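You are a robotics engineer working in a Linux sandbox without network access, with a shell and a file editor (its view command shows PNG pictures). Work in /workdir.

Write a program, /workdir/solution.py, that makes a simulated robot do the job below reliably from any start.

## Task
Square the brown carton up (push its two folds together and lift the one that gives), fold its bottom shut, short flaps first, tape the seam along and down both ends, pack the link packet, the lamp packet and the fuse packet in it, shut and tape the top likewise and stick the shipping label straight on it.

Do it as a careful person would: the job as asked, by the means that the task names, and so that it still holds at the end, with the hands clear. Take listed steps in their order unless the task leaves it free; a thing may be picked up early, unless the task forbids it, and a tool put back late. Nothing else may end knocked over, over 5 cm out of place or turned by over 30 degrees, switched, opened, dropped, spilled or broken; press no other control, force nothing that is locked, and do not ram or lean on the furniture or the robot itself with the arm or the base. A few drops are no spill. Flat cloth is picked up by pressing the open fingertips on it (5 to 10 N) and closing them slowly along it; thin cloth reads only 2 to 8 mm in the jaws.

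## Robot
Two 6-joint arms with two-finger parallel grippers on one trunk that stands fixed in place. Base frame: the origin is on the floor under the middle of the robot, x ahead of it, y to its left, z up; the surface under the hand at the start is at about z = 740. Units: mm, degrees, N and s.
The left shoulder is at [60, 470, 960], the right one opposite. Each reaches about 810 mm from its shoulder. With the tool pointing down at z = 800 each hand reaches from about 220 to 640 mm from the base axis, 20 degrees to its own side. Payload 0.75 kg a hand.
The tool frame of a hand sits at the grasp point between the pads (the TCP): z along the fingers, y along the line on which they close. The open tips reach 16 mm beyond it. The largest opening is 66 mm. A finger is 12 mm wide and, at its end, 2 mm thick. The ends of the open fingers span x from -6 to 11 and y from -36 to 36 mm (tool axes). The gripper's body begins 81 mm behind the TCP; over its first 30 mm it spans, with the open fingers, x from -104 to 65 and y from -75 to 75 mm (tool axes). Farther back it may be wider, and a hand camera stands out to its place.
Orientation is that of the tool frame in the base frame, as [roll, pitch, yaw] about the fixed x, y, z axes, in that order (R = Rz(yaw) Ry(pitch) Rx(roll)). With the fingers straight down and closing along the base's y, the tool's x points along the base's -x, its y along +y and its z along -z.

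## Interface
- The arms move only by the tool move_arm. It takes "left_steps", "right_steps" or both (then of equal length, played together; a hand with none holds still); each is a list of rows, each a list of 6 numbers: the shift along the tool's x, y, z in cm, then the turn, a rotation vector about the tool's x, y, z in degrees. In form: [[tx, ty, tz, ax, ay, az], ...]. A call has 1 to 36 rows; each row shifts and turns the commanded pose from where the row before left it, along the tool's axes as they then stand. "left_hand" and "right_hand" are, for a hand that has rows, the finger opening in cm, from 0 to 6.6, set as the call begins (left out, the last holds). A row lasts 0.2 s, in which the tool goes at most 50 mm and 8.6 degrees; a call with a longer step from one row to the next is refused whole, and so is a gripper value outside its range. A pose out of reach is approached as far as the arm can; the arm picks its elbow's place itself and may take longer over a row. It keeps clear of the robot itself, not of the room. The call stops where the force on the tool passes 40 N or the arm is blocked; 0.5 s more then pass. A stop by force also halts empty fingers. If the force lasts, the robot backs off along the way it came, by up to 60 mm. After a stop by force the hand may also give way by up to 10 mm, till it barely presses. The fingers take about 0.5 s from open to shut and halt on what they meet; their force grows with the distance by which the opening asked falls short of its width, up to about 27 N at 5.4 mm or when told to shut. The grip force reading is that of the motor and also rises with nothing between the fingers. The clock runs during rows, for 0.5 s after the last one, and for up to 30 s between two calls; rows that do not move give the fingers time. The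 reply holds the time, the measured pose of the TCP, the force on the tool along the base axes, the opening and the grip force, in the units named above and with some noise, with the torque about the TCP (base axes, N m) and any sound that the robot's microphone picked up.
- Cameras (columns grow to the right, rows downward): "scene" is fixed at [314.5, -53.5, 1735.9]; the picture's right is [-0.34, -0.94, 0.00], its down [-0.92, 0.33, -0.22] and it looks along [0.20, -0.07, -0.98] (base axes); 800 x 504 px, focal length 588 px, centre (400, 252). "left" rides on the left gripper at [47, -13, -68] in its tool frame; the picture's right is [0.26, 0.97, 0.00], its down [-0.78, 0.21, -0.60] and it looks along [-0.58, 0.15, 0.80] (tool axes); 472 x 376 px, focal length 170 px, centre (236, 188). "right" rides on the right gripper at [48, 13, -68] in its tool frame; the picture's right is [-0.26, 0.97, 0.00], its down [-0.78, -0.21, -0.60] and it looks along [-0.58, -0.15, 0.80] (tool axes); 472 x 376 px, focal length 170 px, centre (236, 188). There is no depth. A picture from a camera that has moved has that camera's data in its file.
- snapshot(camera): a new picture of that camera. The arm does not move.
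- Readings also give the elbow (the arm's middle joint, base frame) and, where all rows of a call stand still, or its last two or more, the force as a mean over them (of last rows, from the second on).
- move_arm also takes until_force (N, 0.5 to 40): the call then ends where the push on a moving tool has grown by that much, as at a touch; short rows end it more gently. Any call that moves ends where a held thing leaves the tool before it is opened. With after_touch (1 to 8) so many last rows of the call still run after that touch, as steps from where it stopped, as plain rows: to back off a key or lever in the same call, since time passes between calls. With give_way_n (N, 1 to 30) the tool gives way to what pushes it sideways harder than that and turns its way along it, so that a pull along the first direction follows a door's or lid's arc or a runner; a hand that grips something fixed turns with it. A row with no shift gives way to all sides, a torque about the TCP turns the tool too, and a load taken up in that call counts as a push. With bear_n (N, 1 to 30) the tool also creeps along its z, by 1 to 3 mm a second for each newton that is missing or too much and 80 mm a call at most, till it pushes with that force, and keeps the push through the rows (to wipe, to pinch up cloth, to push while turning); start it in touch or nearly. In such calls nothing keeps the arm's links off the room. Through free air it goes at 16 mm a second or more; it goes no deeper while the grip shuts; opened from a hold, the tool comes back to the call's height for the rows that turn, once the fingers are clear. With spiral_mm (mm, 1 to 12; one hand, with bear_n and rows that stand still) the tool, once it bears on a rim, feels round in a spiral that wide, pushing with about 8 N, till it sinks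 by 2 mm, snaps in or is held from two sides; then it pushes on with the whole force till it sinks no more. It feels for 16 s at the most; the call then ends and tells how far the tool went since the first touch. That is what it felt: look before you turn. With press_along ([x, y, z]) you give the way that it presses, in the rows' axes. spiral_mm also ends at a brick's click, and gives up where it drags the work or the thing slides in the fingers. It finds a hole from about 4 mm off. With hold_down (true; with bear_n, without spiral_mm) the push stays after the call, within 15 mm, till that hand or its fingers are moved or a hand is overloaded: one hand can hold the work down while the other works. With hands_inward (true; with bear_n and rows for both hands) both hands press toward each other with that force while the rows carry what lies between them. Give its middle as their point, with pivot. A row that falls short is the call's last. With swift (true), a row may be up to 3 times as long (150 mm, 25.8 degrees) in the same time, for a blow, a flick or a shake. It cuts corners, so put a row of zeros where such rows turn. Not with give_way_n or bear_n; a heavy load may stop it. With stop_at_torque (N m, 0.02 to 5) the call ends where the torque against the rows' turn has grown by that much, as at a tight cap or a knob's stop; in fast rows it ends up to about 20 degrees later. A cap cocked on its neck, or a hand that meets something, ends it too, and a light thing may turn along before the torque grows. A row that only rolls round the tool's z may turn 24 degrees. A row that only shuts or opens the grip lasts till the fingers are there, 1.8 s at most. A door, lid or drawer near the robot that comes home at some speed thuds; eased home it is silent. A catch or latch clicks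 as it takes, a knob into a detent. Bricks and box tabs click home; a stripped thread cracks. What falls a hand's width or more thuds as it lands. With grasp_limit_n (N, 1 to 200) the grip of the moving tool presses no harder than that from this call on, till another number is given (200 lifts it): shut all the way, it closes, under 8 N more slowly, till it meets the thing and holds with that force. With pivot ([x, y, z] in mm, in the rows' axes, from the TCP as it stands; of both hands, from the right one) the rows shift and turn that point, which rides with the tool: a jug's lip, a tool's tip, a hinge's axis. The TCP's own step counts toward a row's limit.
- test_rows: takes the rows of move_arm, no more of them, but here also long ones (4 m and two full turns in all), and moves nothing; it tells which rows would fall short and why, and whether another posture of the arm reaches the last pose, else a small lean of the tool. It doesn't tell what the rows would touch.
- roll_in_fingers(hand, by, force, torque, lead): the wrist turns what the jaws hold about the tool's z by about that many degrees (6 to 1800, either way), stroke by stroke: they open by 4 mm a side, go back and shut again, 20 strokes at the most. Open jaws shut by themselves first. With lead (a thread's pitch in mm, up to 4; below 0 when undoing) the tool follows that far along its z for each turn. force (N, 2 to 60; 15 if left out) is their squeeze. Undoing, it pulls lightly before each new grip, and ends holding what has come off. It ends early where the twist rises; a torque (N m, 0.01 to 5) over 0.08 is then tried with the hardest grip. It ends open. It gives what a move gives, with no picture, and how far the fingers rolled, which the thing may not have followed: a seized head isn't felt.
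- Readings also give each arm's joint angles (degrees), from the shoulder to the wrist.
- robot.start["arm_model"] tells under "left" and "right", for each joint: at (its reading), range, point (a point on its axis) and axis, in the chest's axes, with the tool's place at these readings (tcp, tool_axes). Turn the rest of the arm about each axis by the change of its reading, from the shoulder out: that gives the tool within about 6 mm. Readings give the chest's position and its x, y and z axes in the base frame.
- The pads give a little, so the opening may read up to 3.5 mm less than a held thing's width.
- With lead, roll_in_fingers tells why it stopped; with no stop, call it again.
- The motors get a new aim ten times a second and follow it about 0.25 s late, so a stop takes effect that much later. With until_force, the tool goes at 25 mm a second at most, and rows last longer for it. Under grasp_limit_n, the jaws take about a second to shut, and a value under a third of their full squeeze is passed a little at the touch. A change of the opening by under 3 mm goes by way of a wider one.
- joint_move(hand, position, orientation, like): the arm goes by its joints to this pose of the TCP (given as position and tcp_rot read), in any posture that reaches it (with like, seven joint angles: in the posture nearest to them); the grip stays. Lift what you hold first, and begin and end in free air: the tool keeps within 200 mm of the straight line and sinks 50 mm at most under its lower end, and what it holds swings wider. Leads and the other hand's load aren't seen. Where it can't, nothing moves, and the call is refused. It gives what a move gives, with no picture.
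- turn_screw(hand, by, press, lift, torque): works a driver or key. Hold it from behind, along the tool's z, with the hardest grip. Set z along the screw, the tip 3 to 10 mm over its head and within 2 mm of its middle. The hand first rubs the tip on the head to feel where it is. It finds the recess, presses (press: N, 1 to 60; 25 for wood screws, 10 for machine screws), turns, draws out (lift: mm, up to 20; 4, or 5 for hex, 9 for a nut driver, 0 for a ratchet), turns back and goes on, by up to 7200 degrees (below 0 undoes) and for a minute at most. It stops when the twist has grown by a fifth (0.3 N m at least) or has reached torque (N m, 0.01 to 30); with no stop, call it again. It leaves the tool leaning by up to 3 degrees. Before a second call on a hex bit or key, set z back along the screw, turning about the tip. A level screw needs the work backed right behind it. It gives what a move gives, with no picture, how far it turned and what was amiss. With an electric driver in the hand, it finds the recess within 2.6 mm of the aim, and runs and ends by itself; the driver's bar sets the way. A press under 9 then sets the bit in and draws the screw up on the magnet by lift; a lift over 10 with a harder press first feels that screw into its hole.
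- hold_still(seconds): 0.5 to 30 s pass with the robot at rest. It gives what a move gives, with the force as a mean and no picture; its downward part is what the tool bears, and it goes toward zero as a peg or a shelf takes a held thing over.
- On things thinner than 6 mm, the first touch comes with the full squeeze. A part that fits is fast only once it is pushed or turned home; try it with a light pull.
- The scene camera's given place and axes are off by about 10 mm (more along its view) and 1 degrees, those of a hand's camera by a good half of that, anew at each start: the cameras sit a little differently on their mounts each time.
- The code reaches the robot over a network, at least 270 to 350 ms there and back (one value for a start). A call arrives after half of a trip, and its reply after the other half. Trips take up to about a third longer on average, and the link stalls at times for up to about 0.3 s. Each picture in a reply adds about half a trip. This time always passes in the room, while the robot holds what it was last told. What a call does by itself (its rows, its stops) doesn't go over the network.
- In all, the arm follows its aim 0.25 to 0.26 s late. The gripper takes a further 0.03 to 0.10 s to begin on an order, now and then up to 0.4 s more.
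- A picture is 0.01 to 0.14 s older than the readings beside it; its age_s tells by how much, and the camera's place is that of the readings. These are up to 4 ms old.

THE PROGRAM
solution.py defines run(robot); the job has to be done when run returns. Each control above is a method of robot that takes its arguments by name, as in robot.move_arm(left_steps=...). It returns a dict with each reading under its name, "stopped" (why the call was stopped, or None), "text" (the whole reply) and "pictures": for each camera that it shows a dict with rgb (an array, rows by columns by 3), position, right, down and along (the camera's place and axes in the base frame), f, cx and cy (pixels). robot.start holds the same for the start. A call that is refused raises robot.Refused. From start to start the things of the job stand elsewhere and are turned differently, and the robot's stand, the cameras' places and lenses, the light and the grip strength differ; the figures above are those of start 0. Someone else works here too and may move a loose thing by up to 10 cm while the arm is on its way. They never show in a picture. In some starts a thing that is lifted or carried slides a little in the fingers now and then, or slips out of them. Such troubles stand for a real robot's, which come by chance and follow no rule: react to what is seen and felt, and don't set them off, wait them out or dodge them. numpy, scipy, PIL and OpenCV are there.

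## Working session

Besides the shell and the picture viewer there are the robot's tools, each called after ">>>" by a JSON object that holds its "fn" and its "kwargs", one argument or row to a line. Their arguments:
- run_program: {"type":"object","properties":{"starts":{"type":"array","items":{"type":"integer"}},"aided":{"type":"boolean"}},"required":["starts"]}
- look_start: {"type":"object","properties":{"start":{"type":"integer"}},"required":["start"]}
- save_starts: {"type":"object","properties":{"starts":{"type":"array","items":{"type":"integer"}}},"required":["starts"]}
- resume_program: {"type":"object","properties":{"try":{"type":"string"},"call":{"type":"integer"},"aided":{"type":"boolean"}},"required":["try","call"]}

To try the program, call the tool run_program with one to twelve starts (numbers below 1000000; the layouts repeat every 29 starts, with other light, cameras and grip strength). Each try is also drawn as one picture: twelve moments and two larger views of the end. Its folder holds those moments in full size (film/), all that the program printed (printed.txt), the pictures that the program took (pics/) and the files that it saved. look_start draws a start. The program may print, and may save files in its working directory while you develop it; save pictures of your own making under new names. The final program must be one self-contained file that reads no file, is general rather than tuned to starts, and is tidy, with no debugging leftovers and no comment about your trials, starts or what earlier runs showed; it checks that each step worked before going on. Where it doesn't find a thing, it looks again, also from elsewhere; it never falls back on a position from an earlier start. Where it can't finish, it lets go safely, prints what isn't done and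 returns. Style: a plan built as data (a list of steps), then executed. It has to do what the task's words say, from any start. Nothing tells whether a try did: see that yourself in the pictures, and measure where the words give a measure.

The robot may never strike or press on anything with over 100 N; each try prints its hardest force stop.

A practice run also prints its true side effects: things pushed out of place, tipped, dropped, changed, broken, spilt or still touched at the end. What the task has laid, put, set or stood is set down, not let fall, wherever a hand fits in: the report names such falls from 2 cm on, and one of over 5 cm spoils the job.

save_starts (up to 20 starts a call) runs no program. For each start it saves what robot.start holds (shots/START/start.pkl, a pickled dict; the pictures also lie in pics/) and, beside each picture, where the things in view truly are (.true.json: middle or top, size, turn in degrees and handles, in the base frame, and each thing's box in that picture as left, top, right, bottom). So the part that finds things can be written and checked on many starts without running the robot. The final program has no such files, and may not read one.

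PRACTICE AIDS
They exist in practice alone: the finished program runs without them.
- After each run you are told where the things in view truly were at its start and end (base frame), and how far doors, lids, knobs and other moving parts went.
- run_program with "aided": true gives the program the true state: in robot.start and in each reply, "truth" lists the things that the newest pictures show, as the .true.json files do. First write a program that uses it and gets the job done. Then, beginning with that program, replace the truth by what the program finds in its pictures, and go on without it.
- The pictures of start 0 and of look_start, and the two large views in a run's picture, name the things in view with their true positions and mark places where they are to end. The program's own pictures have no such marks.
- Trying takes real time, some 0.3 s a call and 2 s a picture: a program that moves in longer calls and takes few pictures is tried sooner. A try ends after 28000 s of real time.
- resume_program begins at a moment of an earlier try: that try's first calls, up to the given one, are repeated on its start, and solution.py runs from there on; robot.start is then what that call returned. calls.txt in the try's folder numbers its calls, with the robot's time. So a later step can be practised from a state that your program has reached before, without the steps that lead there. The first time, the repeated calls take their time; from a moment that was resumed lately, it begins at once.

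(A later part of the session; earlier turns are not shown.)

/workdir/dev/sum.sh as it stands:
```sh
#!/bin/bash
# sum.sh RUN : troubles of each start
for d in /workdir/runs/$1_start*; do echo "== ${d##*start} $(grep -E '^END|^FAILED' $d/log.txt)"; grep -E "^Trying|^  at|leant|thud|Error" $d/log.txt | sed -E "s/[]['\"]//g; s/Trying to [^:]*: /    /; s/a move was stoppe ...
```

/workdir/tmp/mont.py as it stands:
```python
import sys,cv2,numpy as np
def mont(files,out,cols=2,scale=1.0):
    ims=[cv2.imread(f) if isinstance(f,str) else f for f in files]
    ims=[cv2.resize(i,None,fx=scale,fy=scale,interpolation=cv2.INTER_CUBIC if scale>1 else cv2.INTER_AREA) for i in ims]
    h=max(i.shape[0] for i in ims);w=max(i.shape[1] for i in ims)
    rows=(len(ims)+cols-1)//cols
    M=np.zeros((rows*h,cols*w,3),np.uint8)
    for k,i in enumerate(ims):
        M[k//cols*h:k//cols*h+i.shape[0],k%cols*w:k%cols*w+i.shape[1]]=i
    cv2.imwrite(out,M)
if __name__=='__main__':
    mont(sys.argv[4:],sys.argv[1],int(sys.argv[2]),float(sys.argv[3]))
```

>>> {"fn": "run_program", "kwargs": {
  "starts": [19,20,21,22,23,24,25,26,27,28]
}}

```text
start 19: the program ran to its end; ended at 1335 s after 697 calls; force stops 1, the hardest at 40 N; side effects: none; picture: runs/060_start19/film.png
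truly, at the start (base frame, mm): link packet middle [476.0, 112.0, 757.0], turned -10.0 degrees; brown carton inside top [464.0, -153.0, 813.0], turned -77.0 degrees; lamp packet middle [388.0, 168.0, 759.0], turned -162.0 degrees; fuse packet middle [352.0, 30.0, 755.0], turned 7.0 degrees; shipping label middle [616.0, 117.0, 815.0], turned -60.0 degrees; brown carton left bottom flap middle [421.0, -132.0, 748.0], turned to 0.0 degrees (shut 90.0, open 0.0); brown carton front bottom flap middle [424.0, -162.0, 742.0], turned to 0.0 degrees (shut 90.0, open 0.0); brown carton left wall middle [499.0, -114.0, 748.0], turned to 2.0 degrees (shut 90.0, open 0.0); brown carton back bottom flap middle [454.0, -298.0, 751.0], turned to 0.0 degrees (shut 90.0, open 0.0); brown carton back wall middle [536.0, -280.0, 751.0], turned to 178.0 degrees (shut 90.0, open 0.0); brown carton left top flap middle [577.0, -97.0, 748.0], turned to 0.0 degrees (shut 90.0, open 0.0); brown carton front top flap middle [587.0, -125.0, 742.0], turned to 0.0 degrees (shut 90.0, open 0.0); label feeder middle [644.0, 134.0, 777.0], turned -60.0 degrees; brown carton back top flap middle [618.0, -262.0, 751.0], turned to 0.0 degrees (shut 90.0, open 0.0)
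truly, at the end (base frame, mm): brown carton middle [464.0, -161.0, 790.0], turned -81.0 degrees; shipping label middle [359.0, -180.0, 840.0], turned -171.0 degrees; red tape gun middle [552.0, -516.0, 769.0], turned 8.0 degrees; brown carton right wall middle [410.0, -274.0, 790.0], turned to 89.3 degrees (shut 90.0, open 0.0); brown carton right top flap middle [403.0, -239.0, 834.0], turned to 89.8 degrees (shut 90.0, open 0.0); brown carton back top flap middle [357.0, -181.0, 838.0], turned to 90.1 degrees (shut 90.0, open 0.0); brown carton back wall middle [322.0, -187.0, 790.0], turned to 90.7 degrees (shut 90.0, open 0.0); brown carton front top flap middle [428.0, -167.0, 838.0], turned to 90.1 degrees (shut 90.0, open 0.0)
truly, parts that move: brown carton left bottom flap turns from 90 (shut) to 0 (open) degrees: 0 at the start, 0 to 112 on the way, 89.7 at the end; brown carton front bottom flap turns from 90 (shut) to 0 (open) degrees: 0 at the start, -0.4 to 90.4 on the way, 90 at the end; brown carton left wall turns from 90 (shut) to 0 (open) degrees: 2 at the start, 2 to 135 on the way, 89.3 at the end; brown carton back bottom flap turns from 90 (shut) to 0 (open) degrees: 0 at the start, 0 to 90.3 on the way, 90 at the end; brown carton back wall turns from 90 (shut) to 0 (open) degrees: 178 at the start, 45 to 178 on the way, 90.7 at the end; brown carton left top flap turns from 90 (shut) to 0 (open) degrees: 0 at the start, 0 to 112.7 on the way, 89.8 at the end; brown carton front top flap turns from 90 (shut) to 0 (open) degrees: 0 at the start, -2.3 to 90.3 on the way, 90.1 at the end; brown carton back top flap turns from 90 (shut) to 0 (open) degrees: 0 at the start, -1.8 to 90.3 on the way, 90.1 at the end

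start 20: the program ran to its end; ended at 1128 s after 616 calls; force stops 0; side effects: none; picture: runs/060_start20/film.png
truly, at the start (base frame, mm): link packet middle [342.0, 84.0, 757.0], turned -176.0 degrees; brown carton inside top [475.0, -189.0, 813.0], turned -99.0 degrees; lamp packet middle [484.0, 6.0, 759.0], turned -21.0 degrees; fuse packet middle [495.0, 175.0, 755.0], turned -140.0 degrees; shipping label middle [623.0, 40.0, 815.0], turned -90.0 degrees; brown carton left bottom flap middle [443.0, -153.0, 748.0], turned to 0.0 degrees (shut 90.0, open 0.0); brown carton front bottom flap middle [434.0, -182.0, 742.0], turned to 0.0 degrees (shut 90.0, open 0.0); brown carton back bottom flap middle [412.0, -320.0, 751.0], turned to 0.0 degrees (shut 90.0, open 0.0); brown carton left wall middle [522.0, -166.0, 748.0], turned to 2.0 degrees (shut 90.0, open 0.0); brown carton right bottom flap middle [411.0, -351.0, 744.0], turned to -0.0 degrees (shut 90.0, open 0.0); brown carton back wall middle [494.0, -334.0, 751.0], turned to 178.0 degrees (shut 90.0, open 0.0); brown carton right wall middle [490.0, -364.0, 744.0], turned to 2.0 degrees (shut 90.0, open 0.0); brown carton left top flap middle [601.0, -179.0, 748.0], turned to 0.0 degrees (shut 90.0, open 0.0); brown carton front top flap middle [600.0, -209.0, 742.0], turned to 0.0 degrees (shut 90.0, open 0.0); brown carton back top flap middle [577.0, -347.0, 751.0], turned to 0.0 degrees (shut 90.0, open 0.0); label feeder middle [656.0, 40.0, 777.0], turned -90.0 degrees
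truly, at the end (base frame, mm): brown carton middle [447.0, -187.0, 790.0], turned -98.0 degrees; shipping label middle [342.0, -171.0, 840.0], turned 173.0 degrees; red tape gun middle [517.0, -556.0, 769.0], turned 10.0 degrees; brown carton right wall middle [363.0, -279.0, 790.0], turned to 89.4 degrees (shut 90.0, open 0.0); brown carton right top flap middle [367.0, -243.0, 834.0], turned to 89.9 degrees (shut 90.0, open 0.0); brown carton back top flap middle [340.0, -174.0, 838.0], turned to 90.2 degrees (shut 90.0, open 0.0); brown carton front top flap middle [412.0, -182.0, 838.0], turned to 90.1 degrees (shut 90.0, open 0.0)
truly, parts that move: brown carton left bottom flap turns from 90 (shut) to 0 (open) degrees: 0 at the start, 0 to 106.9 on the way, 89.7 at the end; brown carton front bottom flap turns from 90 (shut) to 0 (open) degrees: 0 at the start, -0.7 to 90.3 on the way, 90.1 at the end; brown carton back bottom flap turns from 90 (shut) to 0 (open) degrees: 0 at the start, 0 to 90.3 on the way, 90 at the end; brown carton left wall turns from 90 (shut) to 0 (open) degrees: 2 at the start, 2 to 135 on the way, 89.3 at the end; brown carton right bottom flap turns from 90 (shut) to 0 (open) degrees: -0 at the start, -0 to 119.9 on the way, 89.8 at the end; brown carton back wall turns from 90 (shut) to 0 (open) degrees: 178 at the start, 45 to 178 on the way, 90.6 at the end; brown carton right wall turns from 90 (shut) to 0 (open) degrees: 2 at the start, 2 to 135 on the way, 89.4 at the end; brown carton left top flap turns from 90 (shut) to 0 (open) degrees: 0 at the start, 0 to 112.1 on the way, 90 at the end

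start 21: the program ran to its end; ended at 1237 s after 636 calls; force stops 0; side effects: none; picture: runs/060_start21/film.png
truly, at the start (base frame, mm): brown carton middle [433.0, -137.0, 742.0], turned -51.0 degrees; link packet middle [396.0, 85.0, 757.0], turned 96.0 degrees; brown carton inside top [400.0, -164.0, 813.0], turned -51.0 degrees; lamp packet middle [525.0, 172.0, 759.0], turned -30.0 degrees; fuse packet middle [518.0, 48.0, 755.0], turned -107.0 degrees; shipping label middle [641.0, 190.0, 815.0], turned -70.0 degrees; brown carton back bottom flap middle [457.0, -299.0, 751.0], turned to 0.0 degrees (shut 90.0, open 0.0); brown carton front bottom flap middle [368.0, -191.0, 742.0], turned to 0.0 degrees (shut 90.0, open 0.0); brown carton left bottom flap middle [352.0, -165.0, 748.0], turned to 0.0 degrees (shut 90.0, open 0.0); brown carton back wall middle [522.0, -246.0, 751.0], turned to 178.0 degrees (shut 90.0, open 0.0); brown carton left wall middle [414.0, -114.0, 748.0], turned to 2.0 degrees (shut 90.0, open 0.0); brown carton back top flap middle [586.0, -192.0, 751.0], turned to 0.0 degrees (shut 90.0, open 0.0); brown carton front top flap middle [498.0, -84.0, 742.0], turned to 0.0 degrees (shut 90.0, open 0.0); brown carton left top flap middle [475.0, -63.0, 748.0], turned to 0.0 degrees (shut 90.0, open 0.0); red tape gun middle [548.0, -443.0, 769.0], turned 15.0 degrees; label feeder middle [672.0, 202.0, 777.0], turned -70.0 degrees
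truly, at the end (base frame, mm): brown carton middle [455.0, -168.0, 790.0], turned -92.0 degrees; shipping label middle [348.0, -165.0, 840.0], turned 179.0 degrees; red tape gun middle [548.0, -443.0, 769.0], turned 15.0 degrees; brown carton right wall middle [381.0, -269.0, 790.0], turned to 88.9 degrees (shut 90.0, open 0.0); brown carton right top flap middle [381.0, -233.0, 834.0], turned to 89.9 degrees (shut 90.0, open 0.0); brown carton right bottom flap middle [381.0, -233.0, 745.0], turned to 89.7 degrees (shut 90.0, open 0.0); brown carton back top flap middle [347.0, -168.0, 838.0], turned to 90.2 degrees (shut 90.0, open 0.0); brown carton front top flap middle [420.0, -167.0, 838.0], turned to 90.1 degrees (shut 90.0, open 0.0)
truly, parts that move: brown carton back bottom flap turns from 90 (shut) to 0 (open) degrees: 0 at the start, -0.9 to 90.3 on the way, 90 at the end; brown carton front bottom flap turns from 90 (shut) to 0 (open) degrees: 0 at the start, -0.1 to 90.4 on the way, 90 at the end; brown carton left bottom flap turns from 90 (shut) to 0 (open) degrees: 0 at the start, 0 to 113.4 on the way, 89.7 at the end; brown carton back wall turns from 90 (shut) to 0 (open) degrees: 178 at the start, 45 to 178 on the way, 91.1 at the end; brown carton left wall turns from 90 (shut) to 0 (open) degrees: 2 at the start, 2 to 135 on the way, 88.9 at the end; brown carton back top flap turns from 90 (shut) to 0 (open) degrees: 0 at the start, -0.6 to 90.4 on the way, 90.2 at the end; brown carton front top flap turns from 90 (shut) to 0 (open) degrees: 0 at the start, -1.3 to 90.3 on the way, 90.1 at the end; brown carton left top flap turns from 90 (shut) to 0 (open) degrees: 0 at the start, 0 to 103 on the way, 89.9 at the end

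start 22: the program ran to its end; ended at 1254 s after 668 calls; force stops 0; side effects: none; picture: runs/060_start22/film.png
truly, at the start (base frame, mm): brown carton middle [420.0, -140.0, 742.0], turned -90.0 degrees; link packet middle [451.0, 225.0, 757.0], turned 163.0 degrees; brown carton inside top [378.0, -140.0, 813.0], turned -90.0 degrees; lamp packet middle [363.0, 22.0, 759.0], turned -101.0 degrees; fuse packet middle [330.0, 195.0, 755.0], turned 158.0 degrees; shipping label middle [573.0, 90.0, 815.0], turned -90.0 degrees; brown carton back bottom flap middle [336.0, -280.0, 751.0], turned to 0.0 degrees (shut 90.0, open 0.0); brown carton front bottom flap middle [336.0, -140.0, 742.0], turned to 0.0 degrees (shut 90.0, open 0.0); brown carton left bottom flap middle [340.0, -110.0, 748.0], turned to 0.0 degrees (shut 90.0, open 0.0); brown carton back wall middle [420.0, -280.0, 751.0], turned to 178.0 degrees (shut 90.0, open 0.0); brown carton left wall middle [420.0, -110.0, 748.0], turned to 2.0 degrees (shut 90.0, open 0.0); brown carton back top flap middle [504.0, -280.0, 751.0], turned to 0.0 degrees (shut 90.0, open 0.0); brown carton left top flap middle [500.0, -110.0, 748.0], turned to 0.0 degrees (shut 90.0, open 0.0); brown carton front top flap middle [504.0, -140.0, 742.0], turned to 0.0 degrees (shut 90.0, open 0.0); label feeder middle [606.0, 90.0, 777.0], turned -90.0 degrees; red tape gun middle [464.0, -506.0, 769.0], turned 10.0 degrees
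truly, at the end (base frame, mm): brown carton middle [433.0, -182.0, 790.0], turned -96.0 degrees; shipping label middle [324.0, -171.0, 840.0], turned 175.0 degrees; red tape gun middle [465.0, -507.0, 769.0], turned 11.0 degrees; brown carton right wall middle [350.0, -277.0, 790.0], turned to 88.2 degrees (shut 90.0, open 0.0); brown carton right top flap middle [353.0, -242.0, 834.0], turned to 89.8 degrees (shut 90.0, open 0.0); brown carton right bottom flap middle [353.0, -242.0, 745.0], turned to 89.7 degrees (shut 90.0, open 0.0); brown carton back top flap middle [325.0, -174.0, 838.0], turned to 90.2 degrees (shut 90.0, open 0.0); brown carton front top flap middle [397.0, -178.0, 838.0], turned to 90.1 degrees (shut 90.0, open 0.0)
truly, parts that move: brown carton back bottom flap turns from 90 (shut) to 0 (open) degrees: 0 at the start, 0 to 90.3 on the way, 89.9 at the end; brown carton front bottom flap turns from 90 (shut) to 0 (open) degrees: 0 at the start, 0 to 90.3 on the way, 89.9 at the end; brown carton left bottom flap turns from 90 (shut) to 0 (open) degrees: 0 at the start, 0 to 108 on the way, 89.7 at the end; brown carton back wall turns from 90 (shut) to 0 (open) degrees: 178 at the start, 45 to 178 on the way, 91.8 at the end; brown carton left wall turns from 90 (shut) to 0 (open) degrees: 2 at the start, 2 to 135 on the way, 88.2 at the end; brown carton back top flap turns from 90 (shut) to 0 (open) degrees: 0 at the start, -0.7 to 90.4 on the way, 90.2 at the end; brown carton left top flap turns from 90 (shut) to 0 (open) degrees: 0 at the start, 0 to 110.8 on the way, 89.8 at the end; brown carton front top flap turns from 90 (shut) to 0 (open) degrees: 0 at the start, -1.3 to 90.3 on the way, 90.1 at the end

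start 23: the program ran to its end; ended at 615 s after 316 calls; force stops 0; side effects: none; picture: runs/060_start23/film.png
truly, at the start (base frame, mm): brown carton middle [432.0, -183.0, 742.0], turned -71.0 degrees; link packet middle [446.0, 30.0, 757.0], turned -69.0 degrees; brown carton inside top [393.0, -197.0, 813.0], turned -71.0 degrees; lamp packet middle [430.0, 145.0, 759.0], turned 128.0 degrees; fuse packet middle [311.0, 109.0, 755.0], turned -172.0 degrees; shipping label middle [557.0, 67.0, 815.0], turned -97.0 degrees; brown carton left bottom flap middle [347.0, -181.0, 748.0], turned to 0.0 degrees (shut 90.0, open 0.0); brown carton front bottom flap middle [353.0, -211.0, 742.0], turned to 0.0 degrees (shut 90.0, open 0.0); brown carton left wall middle [422.0, -155.0, 748.0], turned to 2.0 degrees (shut 90.0, open 0.0); brown carton back bottom flap middle [400.0, -343.0, 751.0], turned to 0.0 degrees (shut 90.0, open 0.0); brown carton back wall middle [479.0, -315.0, 751.0], turned to 178.0 degrees (shut 90.0, open 0.0); brown carton left top flap middle [498.0, -128.0, 748.0], turned to 0.0 degrees (shut 90.0, open 0.0); brown carton front top flap middle [511.0, -155.0, 742.0], turned to 0.0 degrees (shut 90.0, open 0.0); brown carton back top flap middle [558.0, -287.0, 751.0], turned to 0.0 degrees (shut 90.0, open 0.0); label feeder middle [590.0, 63.0, 777.0], turned -97.0 degrees
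truly, at the end (base frame, mm): brown carton middle [332.0, -522.0, 885.0], turned -94.0 degrees; link packet middle [515.0, 240.0, 757.0], turned 0.0 degrees; lamp packet middle [305.0, 234.0, 759.0], turned -180.0 degrees; fuse packet middle [377.0, 235.0, 755.0], turned 180.0 degrees; shipping label middle [557.0, 67.0, 815.0], turned -97.0 degrees; brown carton front top flap middle [248.0, -517.0, 885.0], turned to -0.1 degrees (shut 90.0, open 0.0); brown carton front bottom flap middle [380.0, -525.0, 850.0], turned to 88.6 degrees (shut 90.0, open 0.0); brown carton right wall middle [325.0, -625.0, 814.0], turned to 88.9 degrees (shut 90.0, open 0.0); brown carton right top flap middle [245.0, -620.0, 814.0], turned to 0.0 degrees (shut 90.0, open 0.0); brown carton left wall middle [338.0, -422.0, 813.0], turned to 88.9 degrees (shut 90.0, open 0.0); brown carton left top flap middle [258.0, -417.0, 813.0], turned to 0.0 degrees (shut 90.0, open 0.0); brown carton back top flap middle [248.0, -519.0, 742.0], turned to 1.1 degrees (shut 90.0, open 0.0); red tape gun middle [542.0, -536.0, 769.0], turned 1.0 degrees
truly, parts that move: brown carton left bottom flap turns from 90 (shut) to 0 (open) degrees: 0 at the start, 0 to 108.3 on the way, 89.6 at the end; brown carton front bottom flap turns from 90 (shut) to 0 (open) degrees: 0 at the start, 0 to 90.3 on the way, 88.6 at the end; brown carton left wall turns from 90 (shut) to 0 (open) degrees: 2 at the start, 2 to 135 on the way, 88.9 at the end; brown carton back bottom flap turns from 90 (shut) to 0 (open) degrees: 0 at the start, 0 to 90.3 on the way, 86.1 at the end; brown carton back wall turns from 90 (shut) to 0 (open) degrees: 178 at the start, 45 to 178 on the way, 91.1 at the end; brown carton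 left top flap turns from 90 (shut) to 0 (open) degrees: 0 at the start, 0 to 0 on the way, 0 at the end; brown carton front top flap turns from 90 (shut) to 0 (open) degrees: 0 at the start, -1.3 to 0.1 on the way, -0.1 at the end; brown carton back top flap turns from 90 (shut) to 0 (open) degrees: 0 at the start, 0 to 2.3 on the way, 1.1 at the end

start 24: the program ran to its end; ended at 1027 s after 551 calls; force stops 0; side effects: none; picture: runs/060_start24/film.png
truly, at the start (base frame, mm): brown carton middle [367.0, -178.0, 742.0], turned -74.0 degrees; link packet middle [395.0, 57.0, 757.0], turned 125.0 degrees; brown carton inside top [327.0, -190.0, 813.0], turned -74.0 degrees; lamp packet middle [438.0, 197.0, 759.0], turned 166.0 degrees; fuse packet middle [334.0, 222.0, 755.0], turned 162.0 degrees; shipping label middle [558.0, 62.0, 815.0], turned -119.0 degrees; brown carton left wall middle [359.0, -149.0, 748.0], turned to 2.0 degrees (shut 90.0, open 0.0); brown carton left bottom flap middle [282.0, -171.0, 748.0], turned to 0.0 degrees (shut 90.0, open 0.0); brown carton front bottom flap middle [287.0, -201.0, 742.0], turned to 0.0 degrees (shut 90.0, open 0.0); brown carton left top flap middle [436.0, -126.0, 748.0], turned to 0.0 degrees (shut 90.0, open 0.0); brown carton front top flap middle [448.0, -154.0, 742.0], turned to 0.0 degrees (shut 90.0, open 0.0); brown carton back wall middle [407.0, -312.0, 751.0], turned to 178.0 degrees (shut 90.0, open 0.0); brown carton back bottom flap middle [326.0, -336.0, 751.0], turned to 0.0 degrees (shut 90.0, open 0.0); brown carton back top flap middle [487.0, -288.0, 751.0], turned to 0.0 degrees (shut 90.0, open 0.0); label feeder middle [587.0, 46.0, 777.0], turned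 -119.0 degrees
truly, at the end (base frame, mm): brown carton middle [434.0, -178.0, 790.0], turned -96.0 degrees; shipping label middle [328.0, -165.0, 840.0], turned 175.0 degrees; red tape gun middle [509.0, -531.0, 769.0], turned 12.0 degrees; brown carton right wall middle [352.0, -274.0, 790.0], turned to 88.5 degrees (shut 90.0, open 0.0); brown carton right top flap middle [355.0, -238.0, 834.0], turned to 89.9 degrees (shut 90.0, open 0.0); brown carton right bottom flap middle [355.0, -238.0, 745.0], turned to 89.7 degrees (shut 90.0, open 0.0); brown carton back top flap middle [326.0, -171.0, 838.0], turned to 90.2 degrees (shut 90.0, open 0.0); brown carton front top flap middle [398.0, -175.0, 838.0], turned to 90.1 degrees (shut 90.0, open 0.0)
truly, parts that move: brown carton left wall turns from 90 (shut) to 0 (open) degrees: 2 at the start, 2 to 135 on the way, 88.5 at the end; brown carton left bottom flap turns from 90 (shut) to 0 (open) degrees: 0 at the start, 0 to 113.4 on the way, 89.7 at the end; brown carton front bottom flap turns from 90 (shut) to 0 (open) degrees: 0 at the start, 0 to 90.4 on the way, 90 at the end; brown carton left top flap turns from 90 (shut) to 0 (open) degrees: 0 at the start, 0 to 112.3 on the way, 89.9 at the end; brown carton front top flap turns from 90 (shut) to 0 (open) degrees: 0 at the start, -1.6 to 90.4 on the way, 90.1 at the end; brown carton back wall turns from 90 (shut) to 0 (open) degrees: 178 at the start, 45 to 178 on the way, 91.5 at the end; brown carton back bottom flap turns from 90 (shut) to 0 (open) degrees: 0 at the start, 0 to 90.3 on the way, 90 at the end; brown carton back top flap turns from 90 (shut) to 0 (open) degrees: 0 at the start, -0.4 to 90.4 on the way, 90.2 at the end

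start 25: the program ran to its end; ended at 1773 s after 980 calls; force stops 0; side effects: none; picture: runs/060_start25/film.png
truly, at the start (base frame, mm): brown carton middle [422.0, -197.0, 742.0], turned -90.0 degrees; link packet middle [388.0, -44.0, 757.0], turned -85.0 degrees; brown carton inside top [380.0, -197.0, 813.0], turned -90.0 degrees; lamp packet middle [378.0, 79.0, 759.0], turned -50.0 degrees; fuse packet middle [280.0, 127.0, 755.0], turned -178.0 degrees; shipping label middle [539.0, 50.0, 815.0], turned -64.0 degrees; brown carton left wall middle [422.0, -167.0, 748.0], turned to 2.0 degrees (shut 90.0, open 0.0); brown carton left bottom flap middle [342.0, -167.0, 748.0], turned to 0.0 degrees (shut 90.0, open 0.0); brown carton front bottom flap middle [338.0, -197.0, 742.0], turned to 0.0 degrees (shut 90.0, open 0.0); brown carton back wall middle [422.0, -337.0, 751.0], turned to 178.0 degrees (shut 90.0, open 0.0); brown carton back bottom flap middle [338.0, -337.0, 751.0], turned to 0.0 degrees (shut 90.0, open 0.0); brown carton left top flap middle [502.0, -167.0, 748.0], turned to 0.0 degrees (shut 90.0, open 0.0); brown carton front top flap middle [506.0, -197.0, 742.0], turned to 0.0 degrees (shut 90.0, open 0.0); brown carton back top flap middle [506.0, -337.0, 751.0], turned to 0.0 degrees (shut 90.0, open 0.0); label feeder middle [568.0, 64.0, 777.0], turned -64.0 degrees; red tape gun middle [403.0, -557.0, 769.0], turned 24.0 degrees
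truly, at the end (base frame, mm): brown carton middle [438.0, -166.0, 790.0], turned -81.0 degrees; shipping label middle [330.0, -183.0, 840.0], turned -170.0 degrees; red tape gun middle [431.0, -576.0, 789.0], turned 21.0 degrees; brown carton right wall middle [384.0, -280.0, 790.0], turned to 89.0 degrees (shut 90.0, open 0.0); brown carton right top flap middle [378.0, -244.0, 834.0], turned to 89.8 degrees (shut 90.0, open 0.0); brown carton back top flap middle [332.0, -186.0, 838.0], turned to 90.1 degrees (shut 90.0, open 0.0); brown carton back wall middle [297.0, -192.0, 790.0], turned to 91.0 degrees (shut 90.0, open 0.0); brown carton front top flap middle [403.0, -172.0, 838.0], turned to 90.1 degrees (shut 90.0, open 0.0)
truly, parts that move: brown carton left wall turns from 90 (shut) to 0 (open) degrees: 2 at the start, 2 to 135 on the way, 89 at the end; brown carton left bottom flap turns from 90 (shut) to 0 (open) degrees: 0 at the start, 0 to 110 on the way, 89.7 at the end; brown carton front bottom flap turns from 90 (shut) to 0 (open) degrees: 0 at the start, 0 to 90.4 on the way, 90 at the end; brown carton back wall turns from 90 (shut) to 0 (open) degrees: 178 at the start, 45 to 178 on the way, 91 at the end; brown carton back bottom flap turns from 90 (shut) to 0 (open) degrees: 0 at the start, -0.4 to 90.4 on the way, 89.8 at the end; brown carton left top flap turns from 90 (shut) to 0 (open) degrees: 0 at the start, 0 to 111.4 on the way, 89.8 at the end; brown carton front top flap turns from 90 (shut) to 0 (open) degrees: 0 at the start, -1.7 to 90.4 on the way, 90.1 at the end; brown carton back top flap turns from 90 (shut) to 0 (open) degrees: 0 at the start, -0.8 to 90.4 on the way, 90.1 at the end

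start 26: the program ran to its end; ended at 1889 s after 1052 calls; force stops 1, the hardest at 40 N; side effects: none; picture: runs/060_start26/film.png
truly, at the start (base frame, mm): brown carton middle [485.0, -232.0, 742.0], turned -92.0 degrees; link packet middle [467.0, -14.0, 757.0], turned -124.0 degrees; brown carton inside top [443.0, -231.0, 813.0], turned -92.0 degrees; lamp packet middle [396.0, 142.0, 759.0], turned 112.0 degrees; fuse packet middle [551.0, 207.0, 755.0], turned -112.0 degrees; shipping label middle [632.0, 85.0, 815.0], turned -111.0 degrees; brown carton left bottom flap middle [406.0, -200.0, 748.0], turned to 0.0 degrees (shut 90.0, open 0.0); brown carton front bottom flap middle [402.0, -230.0, 742.0], turned to 0.0 degrees (shut 90.0, open 0.0); brown carton left wall middle [486.0, -202.0, 748.0], turned to 2.0 degrees (shut 90.0, open 0.0); brown carton back bottom flap middle [398.0, -370.0, 751.0], turned to 0.0 degrees (shut 90.0, open 0.0); brown carton back wall middle [482.0, -372.0, 751.0], turned to 178.0 degrees (shut 90.0, open 0.0); brown carton left top flap middle [566.0, -204.0, 748.0], turned to 0.0 degrees (shut 90.0, open 0.0); brown carton front top flap middle [569.0, -235.0, 742.0], turned to 0.0 degrees (shut 90.0, open 0.0); brown carton back top flap middle [565.0, -374.0, 751.0], turned to 0.0 degrees (shut 90.0, open 0.0); red tape gun middle [511.0, -545.0, 769.0], turned 9.0 degrees
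truly, at the end (base frame, mm): brown carton middle [452.0, -145.0, 790.0], turned -95.0 degrees; shipping label middle [348.0, -137.0, 840.0], turned 176.0 degrees; red tape gun middle [504.0, -547.0, 769.0], turned 7.0 degrees; brown carton right wall middle [372.0, -243.0, 790.0], turned to 88.1 degrees (shut 90.0, open 0.0); brown carton right top flap middle [374.0, -208.0, 834.0], turned to 89.9 degrees (shut 90.0, open 0.0)
truly, parts that move: brown carton left bottom flap turns from 90 (shut) to 0 (open) degrees: 0 at the start, 0 to 106.5 on the way, 89.7 at the end; brown carton front bottom flap turns from 90 (shut) to 0 (open) degrees: 0 at the start, 0 to 90.4 on the way, 89.8 at the end; brown carton left wall turns from 90 (shut) to 0 (open) degrees: 2 at the start, 2 to 135 on the way, 88.1 at the end; brown carton back bottom flap turns from 90 (shut) to 0 (open) degrees: 0 at the start, -1 to 90.4 on the way, 89.9 at the end; brown carton back wall turns from 90 (shut) to 0 (open) degrees: 178 at the start, 45 to 178 on the way, 91.9 at the end; brown carton left top flap turns from 90 (shut) to 0 (open) degrees: 0 at the start, 0 to 113.5 on the way, 89.9 at the end; brown carton front top flap turns from 90 (shut) to 0 (open) degrees: 0 at the start, -6.2 to 90.3 on the way, 90.1 at the end; brown carton back top flap turns from 90 (shut) to 0 (open) degrees: 0 at the start, -1.5 to 90.4 on the way, 90.2 at the end

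start 27: the program ran to its end; ended at 1232 s after 659 calls; force stops 1, the hardest at 47 N; side effects: ks gun is still touched; picture: runs/060_start27/film.png
truly, at the start (base frame, mm): brown carton middle [421.0, -204.0, 742.0], turned -61.0 degrees; link packet middle [416.0, 2.0, 757.0], turned 71.0 degrees; brown carton inside top [384.0, -224.0, 813.0], turned -61.0 degrees; lamp packet middle [320.0, 222.0, 759.0], turned 94.0 degrees; fuse packet middle [442.0, 118.0, 755.0], turned 78.0 degrees; shipping label middle [569.0, 126.0, 815.0], turned -124.0 degrees; brown carton back wall middle [488.0, -326.0, 751.0], turned to 178.0 degrees (shut 90.0, open 0.0); brown carton left wall middle [407.0, -177.0, 748.0], turned to 2.0 degrees (shut 90.0, open 0.0); brown carton back bottom flap middle [414.0, -366.0, 751.0], turned to 0.0 degrees (shut 90.0, open 0.0); brown carton front bottom flap middle [347.0, -244.0, 742.0], turned to 0.0 degrees (shut 90.0, open 0.0); brown carton left bottom flap middle [336.0, -215.0, 748.0], turned to 0.0 degrees (shut 90.0, open 0.0); brown carton back top flap middle [562.0, -286.0, 751.0], turned to 0.0 degrees (shut 90.0, open 0.0); brown carton front top flap middle [495.0, -163.0, 742.0], turned to 0.0 degrees (shut 90.0, open 0.0); brown carton left top flap middle [477.0, -139.0, 748.0], turned to 0.0 degrees (shut 90.0, open 0.0); label feeder middle [596.0, 107.0, 777.0], turned -124.0 degrees; red tape gun middle [487.0, -519.0, 769.0], turned 4.0 degrees
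truly, at the end (base frame, mm): brown carton middle [661.0, -548.0, 790.0], turned -30.0 degrees; link packet middle [654.0, -617.0, 764.0], turned -30.0 degrees; fuse packet middle [627.0, -604.0, 798.0], turned -29.0 degrees; shipping label middle [569.0, 126.0, 815.0], turned -124.0 degrees; red tape gun middle [315.0, -531.0, 786.0], turned -177.0 degrees; brown carton left top flap middle [569.0, -577.0, 836.0], turned to 87.7 degrees (shut 90.0, open 0.0); brown carton left wall middle [538.0, -560.0, 790.0], turned to 88.6 degrees (shut 90.0, open 0.0); brown carton back top flap middle [604.0, -652.0, 864.0], turned to 44.5 degrees (shut 90.0, open 0.0); brown carton front top flap middle [648.0, -571.0, 862.0], turned to 47.2 degrees (shut 90.0, open 0.0); brown carton back wall middle [591.0, -674.0, 790.0], turned to 91.4 degrees (shut 90.0, open 0.0); brown carton right top flap middle [683.0, -645.0, 836.0], turned to 87.5 degrees (shut 90.0, open 0.0); label feeder middle [596.0, 107.0, 777.0], turned -124.0 degrees
truly, parts that move: brown carton back wall turns from 90 (shut) to 0 (open) degrees: 178 at the start, 45 to 178 on the way, 91.4 at the end; brown carton left wall turns from 90 (shut) to 0 (open) degrees: 2 at the start, 2 to 135 on the way, 88.6 at the end; brown carton back bottom flap turns from 90 (shut) to 0 (open) degrees: 0 at the start, 0 to 90.3 on the way, 89.7 at the end; brown carton front bottom flap turns from 90 (shut) to 0 (open) degrees: 0 at the start, 0 to 90.3 on the way, 90 at the end; brown carton left bottom flap turns from 90 (shut) to 0 (open) degrees: 0 at the start, 0 to 107.6 on the way, 89.7 at the end; brown carton back top flap turns from 90 (shut) to 0 (open) degrees: 0 at the start, -1 to 90.3 on the way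, 44.5 at the end; brown carton front top flap turns from 90 (shut) to 0 (open) degrees: 0 at the start, -1.7 to 90.3 on the way, 47.2 at the end; brown carton left top flap turns from 90 (shut) to 0 (open) degrees: 0 at the start, 0 to 113 on the way, 87.7 at the end

start 28: the program ran to its end; ended at 298 s after 126 calls; force stops 0; side effects: none; picture: runs/060_start28/film.png
truly, at the start (base frame, mm): link packet middle [378.0, 151.0, 757.0], turned -91.0 degrees; brown carton inside top [400.0, -198.0, 813.0], turned -73.0 degrees; lamp packet middle [538.0, 14.0, 759.0], turned -32.0 degrees; fuse packet middle [422.0, -12.0, 755.0], turned 89.0 degrees; shipping label middle [500.0, 157.0, 815.0], turned -69.0 degrees; brown carton back wall middle [481.0, -319.0, 751.0], turned to 178.0 degrees (shut 90.0, open 0.0); brown carton back bottom flap middle [401.0, -344.0, 751.0], turned to 0.0 degrees (shut 90.0, open 0.0); brown carton back top flap middle [562.0, -295.0, 751.0], turned to 0.0 degrees (shut 90.0, open 0.0); brown carton left wall middle [431.0, -157.0, 748.0], turned to 2.0 degrees (shut 90.0, open 0.0); brown carton front bottom flap middle [360.0, -210.0, 742.0], turned to 0.0 degrees (shut 90.0, open 0.0); brown carton left bottom flap middle [355.0, -181.0, 748.0], turned to 0.0 degrees (shut 90.0, open 0.0); brown carton front top flap middle [520.0, -161.0, 742.0], turned to 0.0 degrees (shut 90.0, open 0.0); brown carton left top flap middle [508.0, -133.0, 748.0], turned to 0.0 degrees (shut 90.0, open 0.0); red tape gun middle [509.0, -513.0, 769.0], turned 17.0 degrees; label feeder middle [531.0, 168.0, 777.0], turned -69.0 degrees; carton leaflet middle [803.0, -175.0, 873.0], turned -89.0 degrees
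truly, at the end (base frame, mm): link packet middle [316.0, 230.0, 757.0], turned 0.0 degrees; brown carton inside top [400.0, -198.0, 813.0], turned -73.0 degrees; lamp packet middle [389.0, 114.0, 759.0], turned 0.0 degrees; fuse packet middle [386.0, 225.0, 755.0], turned -180.0 degrees; shipping label middle [500.0, 157.0, 815.0], turned -69.0 degrees; red tape gun middle [509.0, -513.0, 769.0], turned 17.0 degrees; brown carton back bottom flap middle [401.0, -344.0, 751.0], turned to 0.0 degrees (shut 90.0, open 0.0); label feeder middle [531.0, 168.0, 777.0], turned -69.0 degrees; brown carton back wall middle [481.0, -319.0, 751.0], turned to 178.0 degrees (shut 90.0, open 0.0); brown carton back top flap middle [562.0, -295.0, 751.0], turned to 0.0 degrees (shut 90.0, open 0.0); brown carton front bottom flap middle [360.0, -210.0, 742.0], turned to 0.0 degrees (shut 90.0, open 0.0)
truly, parts that move: brown carton back wall turns from 90 (shut) to 0 (open) degrees: 178 at the start, 178 to 178 on the way, 178 at the end; brown carton back bottom flap turns from 90 (shut) to 0 (open) degrees: 0 at the start, 0 to 0 on the way, 0 at the end; brown carton back top flap turns from 90 (shut) to 0 (open) degrees: 0 at the start, 0 to 0 on the way, 0 at the end; brown carton left wall turns from 90 (shut) to 0 (open) degrees: 2 at the start, 2 to 2 on the way, 2 at the end; brown carton front bottom flap turns from 90 (shut) to 0 (open) degrees: 0 at the start, 0 to 0 on the way, 0 at the end; brown carton left bottom flap turns from 90 (shut) to 0 (open) degrees: 0 at the start, 0 to 0 on the way, 0 at the end; brown carton front top flap turns from 90 (shut) to 0 (open) degrees: 0 at the start, 0 to 0 on the way, 0 at the end; brown carton left top flap turns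 from 90 (shut) to 0 (open) degrees: 0 at the start, 0 to 0 on the way, 0 at the end
```

```bash
cd /workdir; bash dev/sum.sh 060 | cut -c1-150; grep -c ok tmp/r1.txt; grep FAIL tmp/r1.txt | sed -E 's/ +/ /g; s/, /,/g; s/\[[-0-9,]*\]//g' | cut -c1-170
```

```text
== 19 END call 697 t 1335
  at square:167, push_folds:119, move:382, play:416 112
    row 4 (right hand): the force on the tool passed its limit at 40 N 
  at check_tape:195 532
    tape is missing on the right end.
== 20 END call 616 t 1127
  at fold_far:127, catch_shorts:105, reach:354 439
    the left hand cannot reach all that it has to.
  at fold_far:127, catch_shorts:105, reach:354 455
    the left hand cannot reach all that it has to.
== 21 END call 636 t 1237
  at check_tape:195 488
    tape is missing on the right end.
== 22 END call 668 t 1254
  at check_tape:195 248
    tape is missing on the right end.
  at pack:218, pick_packet:158 462
    the fuse packet is not in the fingers.
== 23 FAILED
  at check_tape:190 270
    the flaps have come open.
  at stand:220, carry:197, reach:354 279
    the left hand cannot reach all that it has to.
  at stand:220, carry:197, reach:354 289
    the left hand cannot reach all that it has to.
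  at stand:220, carry:197, reach:354 299
    the left hand cannot reach all that it has to.
  at stand:220, carry:197, reach:354 309
    the left hand cannot reach all that it has to.
== 24 END call 551 t 1027
== 25 END call 980 t 1773
  at take_gun:108, gauge_gun:56 466
    the gun does not sit right in the hand.
  at take_gun:108, gauge_gun:56 563
    the gun does not sit right in the hand.
  at take_gun:108, gauge_gun:56 690
    the gun does not sit right in the hand.
  at stand:225 792
    the carton does not come to stand where it should.
== 26 END call 1052 t 1888
  at check_tape:195 270
    tape is missing on the right end.
  at check_tape:195 361
    tape is missing on the right end.
  at fold_far:127, catch_shorts:118, move:380, onward:173 631
    the left hand cannot reach  311. -103.  854..
  at fold_near:164, settle:439, stay:419, play:416 673
    row 1 (left hand): the force on the tool passed its limit at 40 N 
  at stand:225 773
    the carton does not come to stand where it should.
  at check_tape:195 902
    tape is missing on the right end.
== 27 FAILED
  at make_room:139, set_packet:177, reach:355, swing:333 47
    row 1 (left hand): the held thing left the tool
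  at pack:218, pick_packet:161, still_holding:170 335
    the link packet has slipped out of the fingers.
  at put_gun_back:123, move:382, play:416 545
    row 23 (right hand): the force on the tool passed its limit at 47 N 
  at stand:217, locate:127 590
    cannot make out the carton.
  at stand:217, locate:127 611
    cannot make out the carton.
  at stand:217, locate:127 632
    cannot make out the carton.
  at stand:217, locate:127 653
    cannot make out the carton.
== 28 FAILED
  at make_room:137, next_shift:119 89
    there is no way to move the packets aside.
  at make_room:137, next_shift:119 99
    there is no way to move the packets aside.
  at make_room:137, next_shift:119 109
    there is no way to move the packets aside.
  at make_room:137, next_shift:119 119
    there is no way to move the packets aside.
526
5 lamp l 0  fuse r 38  fuse l 0  fuse l 0  FAIL lay the packets aside there is no way to move the packets aside ['make_room:137','next_shift:119']
5 lamp l 0  fuse r 38  fuse l 0  fuse l 0  FAIL lay the packets aside there is no way to move the packets aside ['make_room:137','next_shift:119']
15 link l 20  fuse l 0  link l 0  link l 0  fuse l 0  FAIL lay the packets aside there is no way to move the packets aside ['make_room:137','next_shift:119']
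15 link l 20  fuse l 0  link l 0  link l 0  fuse l 0  FAIL lay the packets aside there is no way to move the packets aside ['make_room:137','next_shift:119']
5 lamp l 0  fuse r 38  fuse l 0  FAIL lay the packets aside there is no way to move the packets aside ['make_room:137','next_shift:119']
5 link l 50  lamp l 0  fuse r 20  link l 0  FAIL lay the packets aside there is no way to move the packets aside ['make_room:137','next_shift:119']
5 lamp l 0  fuse r 38  fuse l 0  fuse l 0  FAIL lay the packets aside there is no way to move the packets aside ['make_room:137','next_shift:119']
5 lamp l 0  fuse r 38  fuse l 0  link r 24  lamp l 0  FAIL lay the packets aside there is no way to move the packets aside ['make_room:137','next_shift:119']
11 link l 38  fuse l 0  link l 0  link l 0  fuse l 0  FAIL lay the packets aside there is no way to move the packets aside ['make_room:137','next_shift:119']
5 lamp l 0  fuse r 38  fuse l 0  link r 24  lamp l 0  FAIL lay the packets aside there is no way to move the packets aside ['make_room:137','next_shift:119']
```

```bash
cd /workdir && wc -l src/*.py && cat solution.py && cat lib.py && ls dev && ls runs | tail -15
```

```text
   151 src/a_geometry.py
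   461 src/b_arms.py
   222 src/c_vision.py
   136 src/d_things.py
    70 src/e_calibrate.py
   144 src/f_bench.py
   235 src/g_packets.py
   227 src/h_carton.py
   178 src/i_flaps.py
   203 src/j_tape.py
   117 src/k_label.py
    70 src/z_job.py
  2214 total
import sys; sys.path.insert(0,'/workdir/dev')
from lib import *
def odd_packets(b):
    steps(b,0,2)
    def put(name,hold,there):
        b.park(); b.find(*PACKETS); T=resting(name,b.places[name])
        T=[t for t in (T,T@half_turns(name)[3]) if b.can_take('left',t@hold,b.things(name))][0]
        b.pick_packet(name,'left',T,hold); b.set_packet(name,'left',np.array(there,float))
    for case in ([('lamp',moving_holds('lamp')[0],(400,60,90,45,0,80))],
                 [('link',tips_at((0,20,15),tilted(45,-90)),(400,40,0,1,90,0))],
                 [('link',moving_holds('link')[0],(380,40,20,1,0,0)),('fuse',moving_holds('fuse')[0],(418,50,100,40,0,0))],
                 [('fuse',packing_holds('fuse')[0],(420,40,30,150,40,0))],
                 [('link',packing_holds('link')[0],(400,-60,0,170,25,0))]):
        try:
            for c in case: put(*c)
        except (Trouble,IndexError) as e: print('setup',repr(e)); b.recover()
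        steps(b,1,2,tries=2)
def gun_drops(b):
    steps(b,0,2)
    for k in range(4):
        try:
            b.take_gun()
            if k%2: b.move(right=tips_at((480,-440,TABLE+300),tilted(22,0)))
            b.grip(right=40); b.wait(1); b.let_go('right',66); b.park(); b.views(*HANDS)
            for s in LOOKOUTS['right']: b.reach(right=pose(s[:3],tilted(*s[3:]))); b.look('right')
        except Trouble as e: print('gun',e); b.recover(); break
def run(robot):
    b=begin(robot)
    if START==30: odd_packets(b)
    elif START==38: gun_drops(b)
    else: steps(b)cat: lib.py: No such file or directory
```

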